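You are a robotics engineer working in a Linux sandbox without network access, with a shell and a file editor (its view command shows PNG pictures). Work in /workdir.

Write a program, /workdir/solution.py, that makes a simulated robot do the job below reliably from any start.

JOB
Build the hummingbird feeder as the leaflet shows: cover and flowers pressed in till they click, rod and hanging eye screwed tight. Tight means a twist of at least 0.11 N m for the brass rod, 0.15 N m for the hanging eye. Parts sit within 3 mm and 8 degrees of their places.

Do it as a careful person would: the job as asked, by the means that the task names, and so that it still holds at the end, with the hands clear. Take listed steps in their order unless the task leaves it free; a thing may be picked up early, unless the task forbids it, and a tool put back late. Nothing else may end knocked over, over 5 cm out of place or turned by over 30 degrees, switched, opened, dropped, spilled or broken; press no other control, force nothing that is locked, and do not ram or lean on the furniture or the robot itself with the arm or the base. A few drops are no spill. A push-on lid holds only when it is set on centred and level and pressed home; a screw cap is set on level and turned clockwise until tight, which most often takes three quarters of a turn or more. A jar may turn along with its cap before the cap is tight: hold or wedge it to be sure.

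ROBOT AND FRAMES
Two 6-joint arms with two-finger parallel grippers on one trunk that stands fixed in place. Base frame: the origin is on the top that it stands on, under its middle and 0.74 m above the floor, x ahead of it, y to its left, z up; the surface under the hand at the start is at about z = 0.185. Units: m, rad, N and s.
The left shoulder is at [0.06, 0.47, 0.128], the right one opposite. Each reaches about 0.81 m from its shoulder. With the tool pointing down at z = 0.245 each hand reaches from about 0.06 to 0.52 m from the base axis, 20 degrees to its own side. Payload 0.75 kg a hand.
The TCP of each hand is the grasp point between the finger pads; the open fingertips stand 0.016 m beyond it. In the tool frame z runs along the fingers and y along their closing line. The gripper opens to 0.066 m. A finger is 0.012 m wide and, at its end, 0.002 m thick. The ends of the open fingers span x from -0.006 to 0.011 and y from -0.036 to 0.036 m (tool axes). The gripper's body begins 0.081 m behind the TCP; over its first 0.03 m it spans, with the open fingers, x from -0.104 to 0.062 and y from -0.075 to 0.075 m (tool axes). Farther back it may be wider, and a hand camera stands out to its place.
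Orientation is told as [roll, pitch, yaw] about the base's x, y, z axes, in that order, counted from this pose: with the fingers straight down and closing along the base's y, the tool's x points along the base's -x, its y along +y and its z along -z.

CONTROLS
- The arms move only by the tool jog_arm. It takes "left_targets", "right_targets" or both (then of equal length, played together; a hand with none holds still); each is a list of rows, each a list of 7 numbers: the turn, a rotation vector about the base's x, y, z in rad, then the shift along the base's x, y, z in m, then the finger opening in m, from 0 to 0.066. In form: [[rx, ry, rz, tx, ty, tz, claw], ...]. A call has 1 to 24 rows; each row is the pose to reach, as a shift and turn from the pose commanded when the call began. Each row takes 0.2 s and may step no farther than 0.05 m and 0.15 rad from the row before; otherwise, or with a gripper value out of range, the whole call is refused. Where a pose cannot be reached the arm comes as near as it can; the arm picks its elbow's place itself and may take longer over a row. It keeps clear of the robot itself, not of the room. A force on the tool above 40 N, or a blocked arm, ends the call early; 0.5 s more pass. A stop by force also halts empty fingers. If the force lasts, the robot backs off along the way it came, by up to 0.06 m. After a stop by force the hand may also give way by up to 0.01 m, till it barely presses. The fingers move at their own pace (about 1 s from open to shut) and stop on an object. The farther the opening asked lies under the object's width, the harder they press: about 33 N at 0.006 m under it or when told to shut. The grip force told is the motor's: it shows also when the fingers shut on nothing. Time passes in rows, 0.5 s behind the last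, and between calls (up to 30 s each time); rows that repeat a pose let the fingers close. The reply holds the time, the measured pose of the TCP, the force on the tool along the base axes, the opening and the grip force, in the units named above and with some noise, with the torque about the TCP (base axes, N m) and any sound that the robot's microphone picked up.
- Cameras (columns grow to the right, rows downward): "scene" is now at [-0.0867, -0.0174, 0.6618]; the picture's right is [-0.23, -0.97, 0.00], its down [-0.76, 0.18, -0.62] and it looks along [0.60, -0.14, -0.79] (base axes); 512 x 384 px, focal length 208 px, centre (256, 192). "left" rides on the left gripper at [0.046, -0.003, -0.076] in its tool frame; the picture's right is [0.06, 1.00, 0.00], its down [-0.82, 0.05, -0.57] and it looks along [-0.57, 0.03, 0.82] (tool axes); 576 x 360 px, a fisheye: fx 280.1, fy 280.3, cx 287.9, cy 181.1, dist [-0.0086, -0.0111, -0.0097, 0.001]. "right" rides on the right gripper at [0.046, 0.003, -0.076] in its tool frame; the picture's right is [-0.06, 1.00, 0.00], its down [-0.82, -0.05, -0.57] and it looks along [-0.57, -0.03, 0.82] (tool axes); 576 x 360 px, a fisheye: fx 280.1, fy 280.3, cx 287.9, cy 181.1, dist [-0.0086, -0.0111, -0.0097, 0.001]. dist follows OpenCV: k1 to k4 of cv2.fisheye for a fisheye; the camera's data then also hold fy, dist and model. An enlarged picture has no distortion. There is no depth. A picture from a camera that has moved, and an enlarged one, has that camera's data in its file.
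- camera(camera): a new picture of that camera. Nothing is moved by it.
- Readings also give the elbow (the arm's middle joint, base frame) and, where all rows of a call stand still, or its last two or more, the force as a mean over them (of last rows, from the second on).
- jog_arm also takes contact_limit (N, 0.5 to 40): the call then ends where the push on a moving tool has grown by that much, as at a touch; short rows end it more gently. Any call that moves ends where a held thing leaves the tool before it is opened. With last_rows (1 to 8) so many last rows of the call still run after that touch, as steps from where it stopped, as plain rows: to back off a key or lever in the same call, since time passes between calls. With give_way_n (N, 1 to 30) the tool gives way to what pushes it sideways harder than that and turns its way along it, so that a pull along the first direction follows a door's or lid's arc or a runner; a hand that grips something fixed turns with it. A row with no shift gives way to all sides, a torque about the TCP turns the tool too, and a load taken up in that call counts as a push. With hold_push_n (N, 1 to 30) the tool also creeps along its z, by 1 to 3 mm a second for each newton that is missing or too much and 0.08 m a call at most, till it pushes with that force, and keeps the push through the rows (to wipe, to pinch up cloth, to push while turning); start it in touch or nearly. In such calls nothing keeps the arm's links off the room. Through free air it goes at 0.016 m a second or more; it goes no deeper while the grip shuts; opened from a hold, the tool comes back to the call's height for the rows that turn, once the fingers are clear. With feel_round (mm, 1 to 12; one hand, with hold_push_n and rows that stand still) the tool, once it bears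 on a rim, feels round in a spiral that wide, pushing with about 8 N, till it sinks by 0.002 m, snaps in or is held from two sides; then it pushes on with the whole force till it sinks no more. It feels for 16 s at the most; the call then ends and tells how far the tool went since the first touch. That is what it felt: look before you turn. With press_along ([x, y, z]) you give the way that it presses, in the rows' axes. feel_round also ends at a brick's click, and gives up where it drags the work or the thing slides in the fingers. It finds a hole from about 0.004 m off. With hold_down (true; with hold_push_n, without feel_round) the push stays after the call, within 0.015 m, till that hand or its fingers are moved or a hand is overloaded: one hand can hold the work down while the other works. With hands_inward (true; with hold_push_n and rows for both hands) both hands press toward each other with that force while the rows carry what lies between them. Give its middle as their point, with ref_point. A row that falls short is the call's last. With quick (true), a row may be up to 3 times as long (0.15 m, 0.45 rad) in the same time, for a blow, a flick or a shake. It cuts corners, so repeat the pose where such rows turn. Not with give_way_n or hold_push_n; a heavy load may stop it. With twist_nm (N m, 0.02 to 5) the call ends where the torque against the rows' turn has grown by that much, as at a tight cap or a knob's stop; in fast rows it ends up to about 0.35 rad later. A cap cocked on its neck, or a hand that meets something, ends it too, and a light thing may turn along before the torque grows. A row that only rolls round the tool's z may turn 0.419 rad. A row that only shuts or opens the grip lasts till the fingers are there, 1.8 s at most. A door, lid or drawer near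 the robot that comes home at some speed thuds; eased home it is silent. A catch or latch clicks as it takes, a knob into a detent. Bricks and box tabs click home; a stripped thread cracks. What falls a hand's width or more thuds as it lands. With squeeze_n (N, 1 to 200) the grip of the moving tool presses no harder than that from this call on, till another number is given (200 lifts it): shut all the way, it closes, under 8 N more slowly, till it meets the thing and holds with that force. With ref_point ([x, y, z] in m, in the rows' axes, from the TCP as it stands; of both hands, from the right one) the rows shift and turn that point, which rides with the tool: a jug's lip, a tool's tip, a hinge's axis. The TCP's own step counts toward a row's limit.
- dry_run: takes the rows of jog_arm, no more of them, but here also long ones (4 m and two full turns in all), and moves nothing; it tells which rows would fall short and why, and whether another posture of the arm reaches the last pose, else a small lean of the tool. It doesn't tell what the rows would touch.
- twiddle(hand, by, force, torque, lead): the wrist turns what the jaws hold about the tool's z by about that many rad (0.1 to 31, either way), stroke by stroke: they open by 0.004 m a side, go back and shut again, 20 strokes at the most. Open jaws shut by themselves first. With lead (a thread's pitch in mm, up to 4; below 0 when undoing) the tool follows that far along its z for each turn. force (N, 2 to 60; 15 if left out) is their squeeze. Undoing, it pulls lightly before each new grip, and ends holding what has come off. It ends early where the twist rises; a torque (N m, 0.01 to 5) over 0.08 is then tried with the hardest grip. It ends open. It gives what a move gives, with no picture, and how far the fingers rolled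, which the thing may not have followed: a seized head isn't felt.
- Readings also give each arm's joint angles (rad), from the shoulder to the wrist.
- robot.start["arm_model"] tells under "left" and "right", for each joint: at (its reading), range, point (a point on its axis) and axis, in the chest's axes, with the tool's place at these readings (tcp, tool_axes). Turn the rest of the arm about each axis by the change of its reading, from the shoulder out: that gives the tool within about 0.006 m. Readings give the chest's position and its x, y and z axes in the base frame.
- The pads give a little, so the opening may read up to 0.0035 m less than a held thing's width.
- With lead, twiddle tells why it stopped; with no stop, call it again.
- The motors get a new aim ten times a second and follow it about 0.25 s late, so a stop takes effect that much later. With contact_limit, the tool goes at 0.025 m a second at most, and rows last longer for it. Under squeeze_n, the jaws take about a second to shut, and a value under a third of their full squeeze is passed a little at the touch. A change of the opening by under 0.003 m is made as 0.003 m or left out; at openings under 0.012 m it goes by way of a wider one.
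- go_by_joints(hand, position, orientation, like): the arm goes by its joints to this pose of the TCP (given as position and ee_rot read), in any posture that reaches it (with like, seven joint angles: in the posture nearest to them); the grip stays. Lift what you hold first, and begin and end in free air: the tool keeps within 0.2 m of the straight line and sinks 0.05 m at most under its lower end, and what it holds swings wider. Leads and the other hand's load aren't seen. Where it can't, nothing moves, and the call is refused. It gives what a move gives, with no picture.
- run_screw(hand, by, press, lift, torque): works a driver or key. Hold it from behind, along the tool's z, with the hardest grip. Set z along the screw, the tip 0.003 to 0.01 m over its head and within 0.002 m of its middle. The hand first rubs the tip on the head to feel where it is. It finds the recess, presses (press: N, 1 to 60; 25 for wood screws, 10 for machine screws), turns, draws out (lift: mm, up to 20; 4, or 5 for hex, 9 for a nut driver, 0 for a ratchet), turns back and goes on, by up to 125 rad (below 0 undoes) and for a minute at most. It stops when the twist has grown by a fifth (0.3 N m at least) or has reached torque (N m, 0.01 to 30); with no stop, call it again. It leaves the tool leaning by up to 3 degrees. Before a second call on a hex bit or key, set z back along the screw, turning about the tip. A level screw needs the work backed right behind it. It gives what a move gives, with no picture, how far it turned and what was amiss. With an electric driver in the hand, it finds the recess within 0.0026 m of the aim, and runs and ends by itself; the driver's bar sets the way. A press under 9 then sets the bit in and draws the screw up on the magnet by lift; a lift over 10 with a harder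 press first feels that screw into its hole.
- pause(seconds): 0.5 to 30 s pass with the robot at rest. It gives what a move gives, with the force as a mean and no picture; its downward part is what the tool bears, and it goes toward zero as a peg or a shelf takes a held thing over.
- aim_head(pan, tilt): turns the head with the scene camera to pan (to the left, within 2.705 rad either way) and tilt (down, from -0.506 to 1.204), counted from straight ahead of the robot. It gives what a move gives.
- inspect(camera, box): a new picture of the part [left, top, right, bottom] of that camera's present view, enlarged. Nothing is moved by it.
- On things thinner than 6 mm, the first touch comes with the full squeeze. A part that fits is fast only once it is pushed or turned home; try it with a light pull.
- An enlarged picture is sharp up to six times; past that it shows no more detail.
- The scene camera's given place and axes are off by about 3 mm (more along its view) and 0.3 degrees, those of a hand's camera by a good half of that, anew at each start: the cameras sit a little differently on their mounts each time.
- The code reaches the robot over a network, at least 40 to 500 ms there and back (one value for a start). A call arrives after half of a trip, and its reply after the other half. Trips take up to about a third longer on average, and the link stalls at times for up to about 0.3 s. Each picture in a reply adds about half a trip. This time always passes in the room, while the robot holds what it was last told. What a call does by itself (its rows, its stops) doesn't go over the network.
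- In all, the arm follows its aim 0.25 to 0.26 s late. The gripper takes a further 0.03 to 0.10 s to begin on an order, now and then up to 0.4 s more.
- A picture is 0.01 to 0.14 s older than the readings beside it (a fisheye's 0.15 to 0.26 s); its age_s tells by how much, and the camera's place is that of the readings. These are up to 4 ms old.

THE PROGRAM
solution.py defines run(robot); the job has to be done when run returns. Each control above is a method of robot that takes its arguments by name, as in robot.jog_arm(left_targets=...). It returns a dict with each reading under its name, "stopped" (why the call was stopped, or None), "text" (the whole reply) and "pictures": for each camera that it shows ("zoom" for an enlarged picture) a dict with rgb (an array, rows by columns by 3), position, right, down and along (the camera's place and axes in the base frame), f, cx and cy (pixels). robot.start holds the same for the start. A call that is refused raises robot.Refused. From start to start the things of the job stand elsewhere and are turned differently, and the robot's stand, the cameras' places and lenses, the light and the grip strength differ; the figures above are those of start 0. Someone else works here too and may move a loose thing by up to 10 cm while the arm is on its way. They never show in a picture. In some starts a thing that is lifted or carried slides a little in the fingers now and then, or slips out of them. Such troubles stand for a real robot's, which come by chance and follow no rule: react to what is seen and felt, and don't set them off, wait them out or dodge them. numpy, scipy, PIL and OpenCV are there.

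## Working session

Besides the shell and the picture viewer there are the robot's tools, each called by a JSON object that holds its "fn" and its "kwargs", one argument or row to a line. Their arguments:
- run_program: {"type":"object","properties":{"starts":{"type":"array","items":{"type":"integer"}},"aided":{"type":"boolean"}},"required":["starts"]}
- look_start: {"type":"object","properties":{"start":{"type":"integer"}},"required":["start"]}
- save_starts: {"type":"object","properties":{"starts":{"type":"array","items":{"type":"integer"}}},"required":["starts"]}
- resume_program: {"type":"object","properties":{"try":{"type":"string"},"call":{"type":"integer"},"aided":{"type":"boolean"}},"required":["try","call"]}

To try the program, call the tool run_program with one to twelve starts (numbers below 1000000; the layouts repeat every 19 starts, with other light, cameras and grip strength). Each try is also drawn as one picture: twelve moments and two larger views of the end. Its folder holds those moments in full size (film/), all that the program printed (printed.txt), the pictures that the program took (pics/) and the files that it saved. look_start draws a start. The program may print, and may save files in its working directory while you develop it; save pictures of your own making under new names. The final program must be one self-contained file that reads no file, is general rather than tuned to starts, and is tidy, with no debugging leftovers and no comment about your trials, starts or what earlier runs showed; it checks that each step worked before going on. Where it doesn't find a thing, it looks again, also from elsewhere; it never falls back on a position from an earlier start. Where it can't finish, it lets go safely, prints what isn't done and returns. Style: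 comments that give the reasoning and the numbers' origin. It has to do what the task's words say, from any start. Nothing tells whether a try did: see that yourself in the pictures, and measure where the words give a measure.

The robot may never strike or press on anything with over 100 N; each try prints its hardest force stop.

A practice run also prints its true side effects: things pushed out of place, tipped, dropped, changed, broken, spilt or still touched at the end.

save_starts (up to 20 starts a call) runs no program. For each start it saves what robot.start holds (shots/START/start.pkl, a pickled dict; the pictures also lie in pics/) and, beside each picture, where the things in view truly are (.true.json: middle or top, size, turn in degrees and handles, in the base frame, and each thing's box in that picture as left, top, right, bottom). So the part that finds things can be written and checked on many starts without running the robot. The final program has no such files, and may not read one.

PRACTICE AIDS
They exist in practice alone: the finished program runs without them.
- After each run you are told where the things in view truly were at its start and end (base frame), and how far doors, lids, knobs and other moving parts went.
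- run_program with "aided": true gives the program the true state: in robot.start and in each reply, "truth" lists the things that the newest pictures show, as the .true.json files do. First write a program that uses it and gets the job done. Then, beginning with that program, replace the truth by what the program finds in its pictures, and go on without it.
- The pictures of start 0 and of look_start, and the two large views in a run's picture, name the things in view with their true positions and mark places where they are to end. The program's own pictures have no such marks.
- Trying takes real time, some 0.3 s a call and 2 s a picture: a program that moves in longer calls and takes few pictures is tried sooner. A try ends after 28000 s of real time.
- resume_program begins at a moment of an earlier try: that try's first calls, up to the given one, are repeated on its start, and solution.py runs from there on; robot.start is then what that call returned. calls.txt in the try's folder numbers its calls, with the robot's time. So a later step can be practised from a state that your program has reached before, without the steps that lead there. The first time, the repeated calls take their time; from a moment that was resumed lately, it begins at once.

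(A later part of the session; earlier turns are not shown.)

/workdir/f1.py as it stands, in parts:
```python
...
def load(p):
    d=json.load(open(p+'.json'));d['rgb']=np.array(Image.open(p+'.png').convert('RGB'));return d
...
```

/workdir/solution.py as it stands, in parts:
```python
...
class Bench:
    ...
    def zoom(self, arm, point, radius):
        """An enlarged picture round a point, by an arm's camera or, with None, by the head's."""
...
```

{"fn": "run_program", "kwargs": {
  "starts": [239,240,241,242,243,246,247,248,249,250,254,270]
}}

```text
start 239: the program ran to its end; ended at 922 s after 574 calls; force stops 0; side effects: none; picture: runs/075_start239/film.png
truly, at the start (base frame, m): nectar basin middle [0.572, -0.097, 0.033], turned -11.0 degrees; perch ring middle [0.421, -0.345, 0.02], turned 92.0 degrees; ant moat cup middle [0.584, -0.28, 0.018], turned 92.0 degrees; feeder cover middle [0.422, 0.202, 0.02], turned 88.0 degrees; flower port middle [0.58, 0.137, 0.019], turned 88.0 degrees; flower port middle [0.582, 0.197, 0.019], turned 88.0 degrees; flower port middle [0.577, 0.289, 0.017], turned -145.0 degrees; brass rod middle [0.589, -0.352, 0.057], turned 92.0 degrees; perch tray middle [0.471, -0.344, 0.007], turned 92.0 degrees; feeder leaflet middle [0.178, 0.032, 0.133], turned 90.0 degrees
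truly, at the end (base frame, m): nectar basin middle [0.415, -0.342, 0.038], turned -40.0 degrees; perch ring middle [0.416, -0.342, 0.026], turned 108.0 degrees; ant moat cup middle [0.415, -0.342, 0.146], turned 99.0 degrees; feeder cover middle [0.415, -0.342, 0.048], turned 48.0 degrees; flower port middle [0.451, -0.374, 0.049], turned 78.0 degrees; flower port middle [0.425, -0.295, 0.049], turned -10.0 degrees; flower port middle [0.37, -0.357, 0.049], turned 91.0 degrees; brass rod middle [0.415, -0.342, 0.115], turned 89.0 degrees; hanging eye middle [0.415, -0.342, 0.183], turned 4.0 degrees; perch tray middle [0.47, -0.344, 0.007], turned 92.0 degrees; flower tray middle [0.463, 0.2, 0.009], turned 88.0 degrees; breakfast plate middle [0.255, -0.83, 0.196], turned 180.0 degrees
The feeder is built.

start 240: the program ran to its end; ended at 983 s after 567 calls; force stops 0; side effects: none; picture: runs/075_start240/film.png
truly, at the start (base frame, m): nectar basin middle [0.468, 0.004, 0.033], turned 79.0 degrees; perch ring middle [0.414, -0.249, 0.02], turned 89.0 degrees; ant moat cup middle [0.58, -0.191, 0.018], turned 89.0 degrees; feeder cover middle [0.434, 0.258, 0.02], turned 89.0 degrees; flower port middle [0.592, 0.194, 0.019], turned 89.0 degrees; flower port middle [0.593, 0.254, 0.019], turned 89.0 degrees; flower port middle [0.538, 0.352, 0.017], turned -88.0 degrees; brass rod middle [0.582, -0.263, 0.057], turned 89.0 degrees; hanging eye middle [0.581, -0.323, 0.029], turned 89.0 degrees; feeder leaflet middle [0.182, -0.035, 0.133], turned 90.0 degrees; perch tray middle [0.464, -0.25, 0.007], turned 89.0 degrees; flower tray middle [0.474, 0.257, 0.009], turned 89.0 degrees
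truly, at the end (base frame, m): nectar basin middle [0.413, -0.247, 0.038], turned 40.0 degrees; perch ring middle [0.414, -0.247, 0.026], turned 45.0 degrees; ant moat cup middle [0.414, -0.247, 0.146], turned 90.0 degrees; feeder cover middle [0.413, -0.247, 0.048], turned 60.0 degrees; flower port middle [0.455, -0.271, 0.049], turned 20.0 degrees; flower port middle [0.413, -0.199, 0.049], turned 0.0 degrees; flower port middle [0.372, -0.271, 0.049], turned 160.0 degrees; brass rod middle [0.413, -0.247, 0.115], turned 110.0 degrees; hanging eye middle [0.413, -0.247, 0.183], turned 30.0 degrees; breakfast plate middle [0.255, -0.78, 0.196], turned 180.0 degrees; perch tray middle [0.464, -0.25, 0.007], turned 89.0 degrees; flower tray middle [0.474, 0.257, 0.009], turned 89.0 degrees
The feeder is built.

start 241: the program ran to its end; ended at 959 s after 575 calls; force stops 0; side effects: none; picture: runs/075_start241/film.png
truly, at the start (base frame, m): nectar basin middle [0.474, -0.035, 0.033], turned 106.0 degrees; perch ring middle [0.444, -0.293, 0.02], turned 92.0 degrees; ant moat cup middle [0.607, -0.229, 0.018], turned 92.0 degrees; feeder cover middle [0.431, 0.253, 0.02], turned 88.0 degrees; flower port middle [0.589, 0.188, 0.019], turned 88.0 degrees; flower port middle [0.591, 0.248, 0.019], turned 88.0 degrees; flower port middle [0.539, 0.339, 0.017], turned 107.0 degrees; brass rod middle [0.612, -0.3, 0.057], turned 92.0 degrees; hanging eye middle [0.614, -0.36, 0.029], turned 92.0 degrees; breakfast plate middle [0.255, -0.78, 0.196], turned 180.0 degrees; flower tray middle [0.471, 0.251, 0.009], turned 88.0 degrees; blender middle [0.01, -0.8, 0.26], turned 90.0 degrees; berry bowl middle [0.295, -0.985, 0.208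], turned 180.0 degrees; feeder leaflet middle [0.2, -0.105, 0.133], turned 89.0 degrees
truly, at the end (base frame, m): nectar basin middle [0.447, -0.288, 0.038], turned 73.0 degrees; perch ring middle [0.447, -0.288, 0.026], turned 65.0 degrees; ant moat cup middle [0.447, -0.288, 0.146], turned 90.0 degrees; feeder cover middle [0.447, -0.288, 0.048], turned 49.0 degrees; flower port middle [0.483, -0.319, 0.049], turned 20.0 degrees; flower port middle [0.456, -0.241, 0.049], turned -20.0 degrees; flower port middle [0.401, -0.304, 0.049], turned 70.0 degrees; brass rod middle [0.447, -0.288, 0.115], turned 100.0 degrees; hanging eye middle [0.447, -0.288, 0.183], turned 15.0 degrees; breakfast plate middle [0.255, -0.78, 0.196], turned 180.0 degrees; perch tray middle [0.495, -0.291, 0.007], turned 92.0 degrees; flower tray middle [0.471, 0.251, 0.009], turned 88.0 degrees; feeder leaflet middle [0.2, -0.105, 0.133], turned 89.0 degrees
Trying to put on the perch ring: the basin isn't where it should be.
The feeder is built.

start 242: the program ran to its end; ended at 1104 s after 636 calls; force stops 0; side effects: none; picture: runs/075_start242/film.png
truly, at the start (base frame, m): nectar basin middle [0.518, -0.029, 0.033], turned -31.0 degrees; perch ring middle [0.435, -0.292, 0.02], turned 93.0 degrees; ant moat cup middle [0.596, -0.223, 0.018], turned 93.0 degrees; feeder cover middle [0.42, 0.258, 0.02], turned 90.0 degrees; flower port middle [0.58, 0.198, 0.019], turned 90.0 degrees; flower port middle [0.58, 0.258, 0.019], turned 90.0 degrees; flower port middle [0.523, 0.33, 0.017], turned -87.0 degrees; brass rod middle [0.604, -0.294, 0.057], turned 93.0 degrees; hanging eye middle [0.607, -0.354, 0.029], turned 93.0 degrees; feeder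 leaflet middle [0.178, 0.063, 0.133], turned 88.0 degrees; flower tray middle [0.46, 0.258, 0.009], turned 90.0 degrees; perch tray middle [0.485, -0.289, 0.007], turned 93.0 degrees
truly, at the end (base frame, m): nectar basin middle [0.431, -0.284, 0.038], turned -48.0 degrees; perch ring middle [0.43, -0.284, 0.026], turned 78.0 degrees; ant moat cup middle [0.43, -0.284, 0.146], turned 92.0 degrees; feeder cover middle [0.431, -0.284, 0.048], turned 57.0 degrees; flower port middle [0.471, -0.31, 0.049], turned 16.0 degrees; flower port middle [0.433, -0.236, 0.049], turned -4.0 degrees; flower port middle [0.388, -0.306, 0.049], turned 158.0 degrees; brass rod middle [0.431, -0.284, 0.115], turned 96.0 degrees; hanging eye middle [0.431, -0.284, 0.183], turned 16.0 degrees; perch tray middle [0.486, -0.289, 0.007], turned 93.0 degrees; breakfast plate middle [0.255, -0.78, 0.196], turned 180.0 degrees; flower tray middle [0.46, 0.258, 0.009], turned 90.0 degrees
Trying to put on the perch ring: the perch ring isn't where it should be.
The feeder is built.

start 243: the program ran to its end; ended at 973 s after 625 calls; force stops 0; side effects: none; picture: runs/075_start243/film.png
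truly, at the start (base frame, m): nectar basin middle [0.518, -0.047, 0.033], turned -76.0 degrees; perch ring middle [0.425, -0.317, 0.02], turned 99.0 degrees; ant moat cup middle [0.579, -0.232, 0.018], turned 99.0 degrees; feeder cover middle [0.433, 0.203, 0.02], turned 93.0 degrees; flower port middle [0.596, 0.151, 0.019], turned 93.0 degrees; flower port middle [0.593, 0.211, 0.019], turned 93.0 degrees; flower port middle [0.624, 0.39, 0.012], turned -9.0 degrees; brass rod middle [0.593, -0.302, 0.057], turned 99.0 degrees; hanging eye middle [0.602, -0.362, 0.029], turned 99.0 degrees; breakfast plate middle [0.255, -0.78, 0.196], turned 180.0 degrees; blender speed dial middle [0.102, -0.8, 0.27], turned to 0.0 degrees (shut 0.0, open 120.0); flower tray middle [0.473, 0.205, 0.009], turned 93.0 degrees; blender middle [0.01, -0.8, 0.26], turned 90.0 degrees; feeder leaflet middle [0.18, -0.01, 0.133], turned 90.0 degrees; berry bowl middle [0.295, -0.985, 0.208], turned 180.0 degrees
truly, at the end (base frame, m): nectar basin middle [0.425, -0.322, 0.038], turned -109.0 degrees; perch ring middle [0.424, -0.323, 0.026], turned 83.0 degrees; ant moat cup middle [0.425, -0.322, 0.146], turned 90.0 degrees; feeder cover middle [0.425, -0.322, 0.048], turned 49.0 degrees; flower port middle [0.461, -0.354, 0.049], turned 79.0 degrees; flower port middle [0.434, -0.275, 0.049], turned -12.0 degrees; flower port middle [0.379, -0.338, 0.049], turned -151.0 degrees; brass rod middle [0.425, -0.322, 0.115], turned 107.0 degrees; hanging eye middle [0.425, -0.322, 0.183], turned 19.0 degrees; perch tray middle [0.474, -0.31, 0.007], turned 99.0 degrees; breakfast plate middle [0.255, -0.78, 0.196], turned 180.0 degrees; flower tray middle [0.473, 0.205, 0.009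], turned 93.0 degrees
truly, parts that move: blender speed dial turns from 0 (shut) to 120 (open) degrees: 0 at the start, 0 to 0 on the way, 0 at the end
The feeder is built.

start 246: the simulator could not run this start; take another

start 247: the program ran to its end; ended at 1114 s after 705 calls; force stops 0; side effects: none; picture: runs/075_start247/film.png
truly, at the start (base frame, m): nectar basin middle [0.46, -0.089, 0.033], turned -67.0 degrees; perch ring middle [0.421, -0.327, 0.02], turned 91.0 degrees; ant moat cup middle [0.585, -0.264, 0.018], turned 91.0 degrees; feeder cover middle [0.431, 0.142, 0.02], turned 90.0 degrees; flower port middle [0.624, 0.245, 0.017], turned -80.0 degrees; brass rod middle [0.589, -0.336, 0.057], turned 91.0 degrees; hanging eye middle [0.59, -0.396, 0.029], turned 91.0 degrees; breakfast plate middle [0.255, -0.83, 0.196], turned 180.0 degrees; blender middle [0.01, -0.85, 0.26], turned 90.0 degrees; berry bowl middle [0.295, -1.035, 0.208], turned 180.0 degrees
truly, at the end (base frame, m): nectar basin middle [0.417, -0.33, 0.038], turned -113.0 degrees; perch ring middle [0.416, -0.331, 0.026], turned 78.0 degrees; ant moat cup middle [0.417, -0.33, 0.146], turned 95.0 degrees; feeder cover middle [0.417, -0.33, 0.048], turned 47.0 degrees; flower port middle [0.452, -0.362, 0.049], turned 86.0 degrees; flower port middle [0.427, -0.283, 0.049], turned 40.0 degrees; flower port middle [0.371, -0.344, 0.049], turned -155.0 degrees; brass rod middle [0.417, -0.33, 0.115], turned 96.0 degrees; hanging eye middle [0.417, -0.33, 0.183], turned 4.0 degrees; perch tray middle [0.469, -0.327, 0.007], turned 91.0 degrees; breakfast plate middle [0.255, -0.83, 0.196], turned 180.0 degrees; flower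 tray middle [0.471, 0.143, 0.009], turned 90.0 degrees; feeder leaflet middle [0.18, -0.06, 0.133], turned 90.0 degrees
Trying to set the rod on: the right arm was stopped: stopped in row 4 (right hand): the held thing left the tool; the commanded pose is now the measured one.
Trying to put on the moat cup: the moat cup isn't where it should be.
The feeder is built.

start 248: the program ran to its end; ended at 1015 s after 554 calls; force stops 0; side effects: none; picture: runs/075_start248/film.png
truly, at the start (base frame, m): nectar basin middle [0.478, 0.047, 0.033], turned 71.0 degrees; perch ring middle [0.408, -0.211, 0.02], turned 91.0 degrees; ant moat cup middle [0.573, -0.149, 0.018], turned 91.0 degrees; feeder cover middle [0.427, 0.292, 0.02], turned 86.0 degrees; flower port middle [0.582, 0.222, 0.019], turned 86.0 degrees; flower port middle [0.586, 0.282, 0.019], turned 86.0 degrees; flower port middle [0.493, 0.394, 0.017], turned -99.0 degrees; brass rod middle [0.577, -0.221, 0.057], turned 91.0 degrees; hanging eye middle [0.577, -0.281, 0.029], turned 91.0 degrees; breakfast plate middle [0.255, -0.73, 0.196], turned 180.0 degrees; berry bowl middle [0.295, -0.935, 0.208], turned 180.0 degrees; feeder leaflet middle [0.18, 0.04, 0.133], turned 90.0 degrees; flower tray middle [0.466, 0.29, 0.009], turned 86.0 degrees; blender middle [0.01, -0.75, 0.26], turned 90.0 degrees
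truly, at the end (base frame, m): nectar basin middle [0.413, -0.206, 0.038], turned 31.0 degrees; perch ring middle [0.414, -0.206, 0.026], turned 58.0 degrees; ant moat cup middle [0.414, -0.206, 0.146], turned 101.0 degrees; feeder cover middle [0.413, -0.206, 0.048], turned 69.0 degrees; flower port middle [0.458, -0.224, 0.049], turned 18.0 degrees; flower port middle [0.406, -0.159, 0.049], turned 19.0 degrees; flower port middle [0.376, -0.237, 0.049], turned 169.0 degrees; brass rod middle [0.413, -0.206, 0.115], turned 91.0 degrees; hanging eye middle [0.413, -0.206, 0.183], turned 38.0 degrees; breakfast plate middle [0.255, -0.73, 0.196], turned 180.0 degrees; flower tray middle [0.466, 0.289, 0.009], turned 86.0 degrees; perch tray middle [0.46, -0.21, 0.007], turned 91.0 degrees
The feeder is built.

start 249: the program ran to its end; ended at 938 s after 565 calls; force stops 0; side effects: none; picture: runs/075_start249/film.png
truly, at the start (base frame, m): nectar basin middle [0.465, 0.037, 0.033], turned 128.0 degrees; perch ring middle [0.432, -0.251, 0.02], turned 91.0 degrees; ant moat cup middle [0.597, -0.189, 0.018], turned 91.0 degrees; feeder cover middle [0.436, 0.292, 0.02], turned 85.0 degrees; flower port middle [0.59, 0.219, 0.019], turned 85.0 degrees; flower port middle [0.595, 0.278, 0.019], turned 85.0 degrees; flower port middle [0.625, 0.351, 0.017], turned -21.0 degrees; brass rod middle [0.6, -0.261, 0.057], turned 91.0 degrees; hanging eye middle [0.601, -0.321, 0.029], turned 91.0 degrees; feeder leaflet middle [0.183, 0.095, 0.133], turned 91.0 degrees; perch tray middle [0.482, -0.25, 0.007], turned 91.0 degrees; flower tray middle [0.475, 0.289, 0.009], turned 85.0 degrees
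truly, at the end (base frame, m): nectar basin middle [0.435, -0.249, 0.038], turned 74.0 degrees; perch ring middle [0.434, -0.249, 0.026], turned 40.0 degrees; ant moat cup middle [0.435, -0.249, 0.146], turned 89.0 degrees; feeder cover middle [0.435, -0.249, 0.048], turned 58.0 degrees; flower port middle [0.475, -0.275, 0.049], turned 16.0 degrees; flower port middle [0.437, -0.202, 0.049], turned -13.0 degrees; flower port middle [0.392, -0.272, 0.049], turned -142.0 degrees; brass rod middle [0.435, -0.249, 0.115], turned 96.0 degrees; hanging eye middle [0.435, -0.249, 0.183], turned 11.0 degrees; breakfast plate middle [0.255, -0.73, 0.196], turned 180.0 degrees; flower tray middle [0.475, 0.29, 0.009], turned 85.0 degrees; perch tray middle [0.482, -0.25, 0.007], turned 91.0 degrees; feeder leaflet middle [0.183, 0.095, 0.133], turned 91.0 degrees
The feeder is built.

start 250: the program ran to its end; ended at 1014 s after 574 calls; force stops 0; side effects: none; picture: runs/075_start250/film.png
truly, at the start (base frame, m): nectar basin middle [0.569, 0.005, 0.033], turned -111.0 degrees; perch ring middle [0.418, -0.283, 0.02], turned 88.0 degrees; ant moat cup middle [0.585, -0.229, 0.018], turned 88.0 degrees; feeder cover middle [0.451, 0.237, 0.02], turned 89.0 degrees; flower port middle [0.61, 0.176, 0.019], turned 89.0 degrees; flower port middle [0.611, 0.236, 0.019], turned 89.0 degrees; flower port middle [0.55, 0.406, 0.012], turned 123.0 degrees; brass rod middle [0.585, -0.301, 0.057], turned 88.0 degrees; hanging eye middle [0.583, -0.361, 0.029], turned 88.0 degrees; feeder leaflet middle [0.181, 0.048, 0.133], turned 91.0 degrees; perch tray middle [0.468, -0.285, 0.007], turned 88.0 degrees; flower tray middle [0.491, 0.237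, 0.009], turned 89.0 degrees
truly, at the end (base frame, m): nectar basin middle [0.408, -0.292, 0.038], turned -173.0 degrees; perch ring middle [0.407, -0.293, 0.026], turned 55.0 degrees; ant moat cup middle [0.407, -0.293, 0.146], turned 83.0 degrees; feeder cover middle [0.408, -0.292, 0.048], turned 53.0 degrees; flower port middle [0.446, -0.322, 0.049], turned -25.0 degrees; flower port middle [0.414, -0.245, 0.049], turned -32.0 degrees; flower port middle [0.364, -0.311, 0.049], turned 23.0 degrees; brass rod middle [0.408, -0.292, 0.115], turned 91.0 degrees; hanging eye middle [0.408, -0.292, 0.183], turned 9.0 degrees; perch tray middle [0.466, -0.286, 0.007], turned 88.0 degrees; breakfast plate middle [0.255, -0.78, 0.196], turned 180.0 degrees; flower tray middle [0.491, 0.237, 0.009], turned 89.0 degrees
The feeder is built.

start 254: the program ran to its end; ended at 1034 s after 578 calls; force stops 0; side effects: none; picture: runs/075_start254/film.png
truly, at the start (base frame, m): nectar basin middle [0.499, 0.063, 0.033], turned -95.0 degrees; perch ring middle [0.429, -0.225, 0.02], turned 88.0 degrees; ant moat cup middle [0.597, -0.172, 0.018], turned 88.0 degrees; feeder cover middle [0.445, 0.304, 0.02], turned 89.0 degrees; flower port middle [0.604, 0.243, 0.019], turned 89.0 degrees; flower port middle [0.605, 0.303, 0.019], turned 89.0 degrees; flower port middle [0.574, 0.394, 0.017], turned -104.0 degrees; brass rod middle [0.597, -0.244, 0.057], turned 88.0 degrees; hanging eye middle [0.595, -0.304, 0.029], turned 88.0 degrees; breakfast plate middle [0.255, -0.73, 0.196], turned -180.0 degrees; berry bowl middle [0.295, -0.935, 0.208], turned -180.0 degrees; feeder leaflet middle [0.18, 0.003, 0.133], turned 94.0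 degrees; flower tray middle [0.485, 0.304, 0.009], turned 89.0 degrees
truly, at the end (base frame, m): nectar basin middle [0.427, -0.226, 0.038], turned -135.0 degrees; perch ring middle [0.426, -0.226, 0.026], turned 23.0 degrees; ant moat cup middle [0.427, -0.226, 0.146], turned 86.0 degrees; feeder cover middle [0.427, -0.226, 0.048], turned 59.0 degrees; flower port middle [0.468, -0.251, 0.049], turned 29.0 degrees; flower port middle [0.427, -0.178, 0.049], turned 0.0 degrees; flower port middle [0.385, -0.25, 0.049], turned 151.0 degrees; brass rod middle [0.427, -0.226, 0.115], turned 87.0 degrees; hanging eye middle [0.427, -0.226, 0.183], turned 15.0 degrees; breakfast plate middle [0.255, -0.73, 0.196], turned -180.0 degrees; flower tray middle [0.485, 0.304, 0.009], turned 90.0 degrees; perch tray middle [0.479, -0.227, 0.007], turned 88.0 degrees
Trying to put on the perch ring: the left arm was stopped: stopped in row 7 (left hand): the held thing left the tool; the commanded pose is now the measured one.
The feeder is built.

start 270: the program ran to its end; ended at 1003 s after 567 calls; force stops 0; side effects: none; picture: runs/075_start270/film.png
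truly, at the start (base frame, m): nectar basin middle [0.172, 0.009, 0.033], turned -4.0 degrees; perch ring middle [0.018, -0.215, 0.02], turned 91.0 degrees; ant moat cup middle [0.182, -0.151, 0.018], turned 91.0 degrees; feeder cover middle [0.027, 0.245, 0.02], turned 91.0 degrees; flower port middle [0.188, 0.188, 0.019], turned 91.0 degrees; flower port middle [0.187, 0.248, 0.019], turned 91.0 degrees; flower port middle [0.214, 0.341, 0.017], turned 87.0 degrees; brass rod middle [0.187, -0.223, 0.057], turned 91.0 degrees; hanging eye middle [0.188, -0.283, 0.029], turned 91.0 degrees; perch tray middle [0.068, -0.213, 0.007], turned 91.0 degrees; flower tray middle [0.067, 0.245, 0.009], turned 91.0 degrees
truly, at the end (base frame, m): nectar basin middle [0.016, -0.22, 0.038], turned 59.0 degrees; perch ring middle [0.015, -0.221, 0.026], turned 132.0 degrees; ant moat cup middle [0.015, -0.22, 0.146], turned 117.0 degrees; feeder cover middle [0.016, -0.22, 0.048], turned 131.0 degrees; flower port middle [0.052, -0.189, 0.049], turned 140.0 degrees; flower port middle [-0.03, -0.204, 0.049], turned 130.0 degrees; flower port middle [0.025, -0.267, 0.049], turned 121.0 degrees; brass rod middle [0.016, -0.22, 0.115], turned 131.0 degrees; hanging eye middle [0.016, -0.22, 0.183], turned 92.0 degrees; flower tray middle [0.066, 0.247, 0.009], turned 92.0 degrees; perch tray middle [0.068, -0.214, 0.007], turned 91.0 degrees
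The feeder is built.
```

```bash
cd /workdir
md5sum solution.py tmp/solution_074.py runs/075_start270/solution.py 2>&1; awk 'length>120' solution.py | wc -l; grep -n -i "open(\|pickle\|truth\|debug\|trial\|SPY\|TODO\|start [0-9]" solution.py; grep -n "^import\|^from" solution.py
python3 - <<'EOF'
import glob,cv2,numpy as np,json
rows=[]
for run in ('074_start244','075_start247','075_start254'):
    fs=sorted(glob.glob(f'runs/{run}/pics/*zoom.png'));n=[int(f.split('/')[-1].split('_')[0]) for f in fs]
    head=[json.load(open(f[:-4]+'.json'))['position'][2]>0.55 for f in fs]
    # first search by the head after the opening one: three head pictures in a row
    i=next(k for k in range(5,len(fs)-2) if all(head[k:k+3]) and n[k+2]-n[k]==2)
    ims=[]
    for k in range(i-3,i+5):
        im=cv2.resize(cv2.imread(fs[k]),(200,200),interpolation=cv2.INTER_AREA);cv2.putText(im,f'{run[-3:]}:{n[k]}',(4,18),0,0.6,(255,255,255),2);ims.append(im)
    rows.append(np.hstack(ims))
cv2.imwrite('tmp/a.png',np.vstack(rows))
EOF
```

```text
28c787211c7f4160dd873a2041b72ed4  solution.py
28c787211c7f4160dd873a2041b72ed4  tmp/solution_074.py
28c787211c7f4160dd873a2041b72ed4  runs/075_start270/solution.py
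0
9:import itertools
11:import cv2
12:import numpy as np
13:from scipy.spatial import ConvexHull
14:from scipy.spatial.transform import Rotation
```

View /workdir/tmp/a.png

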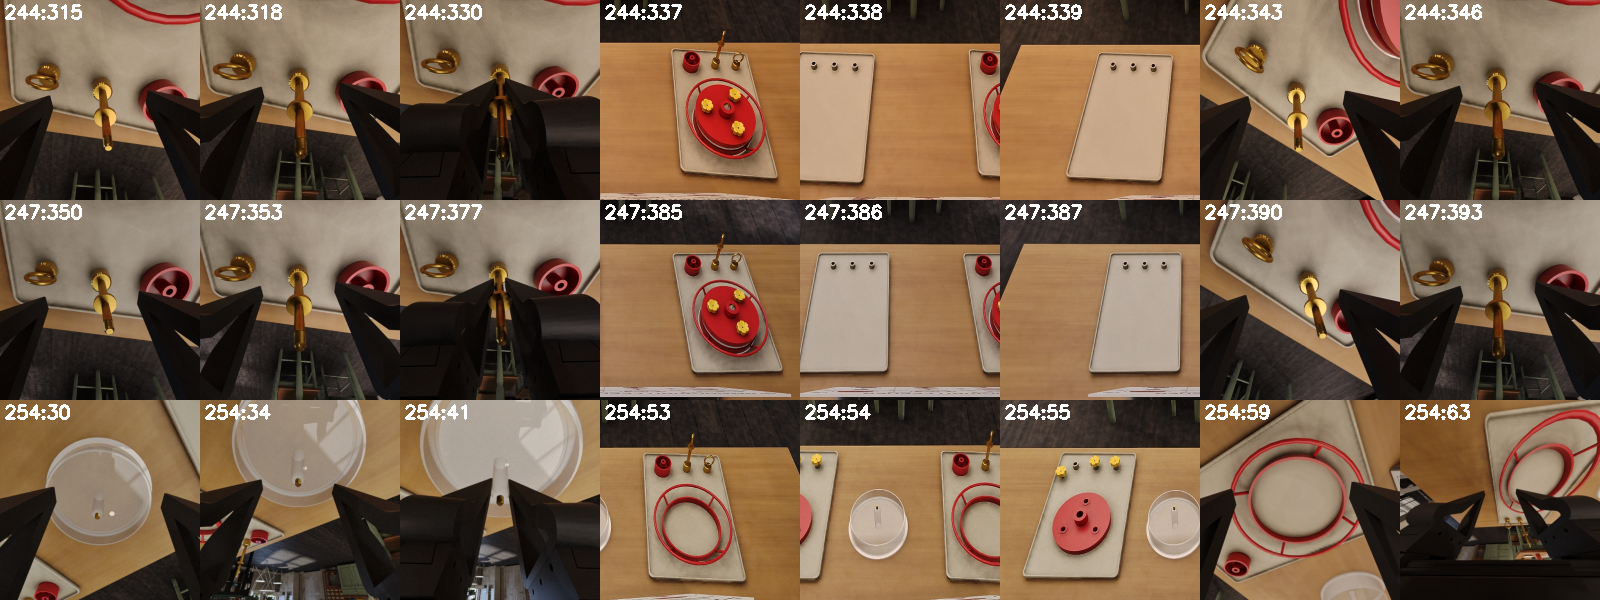

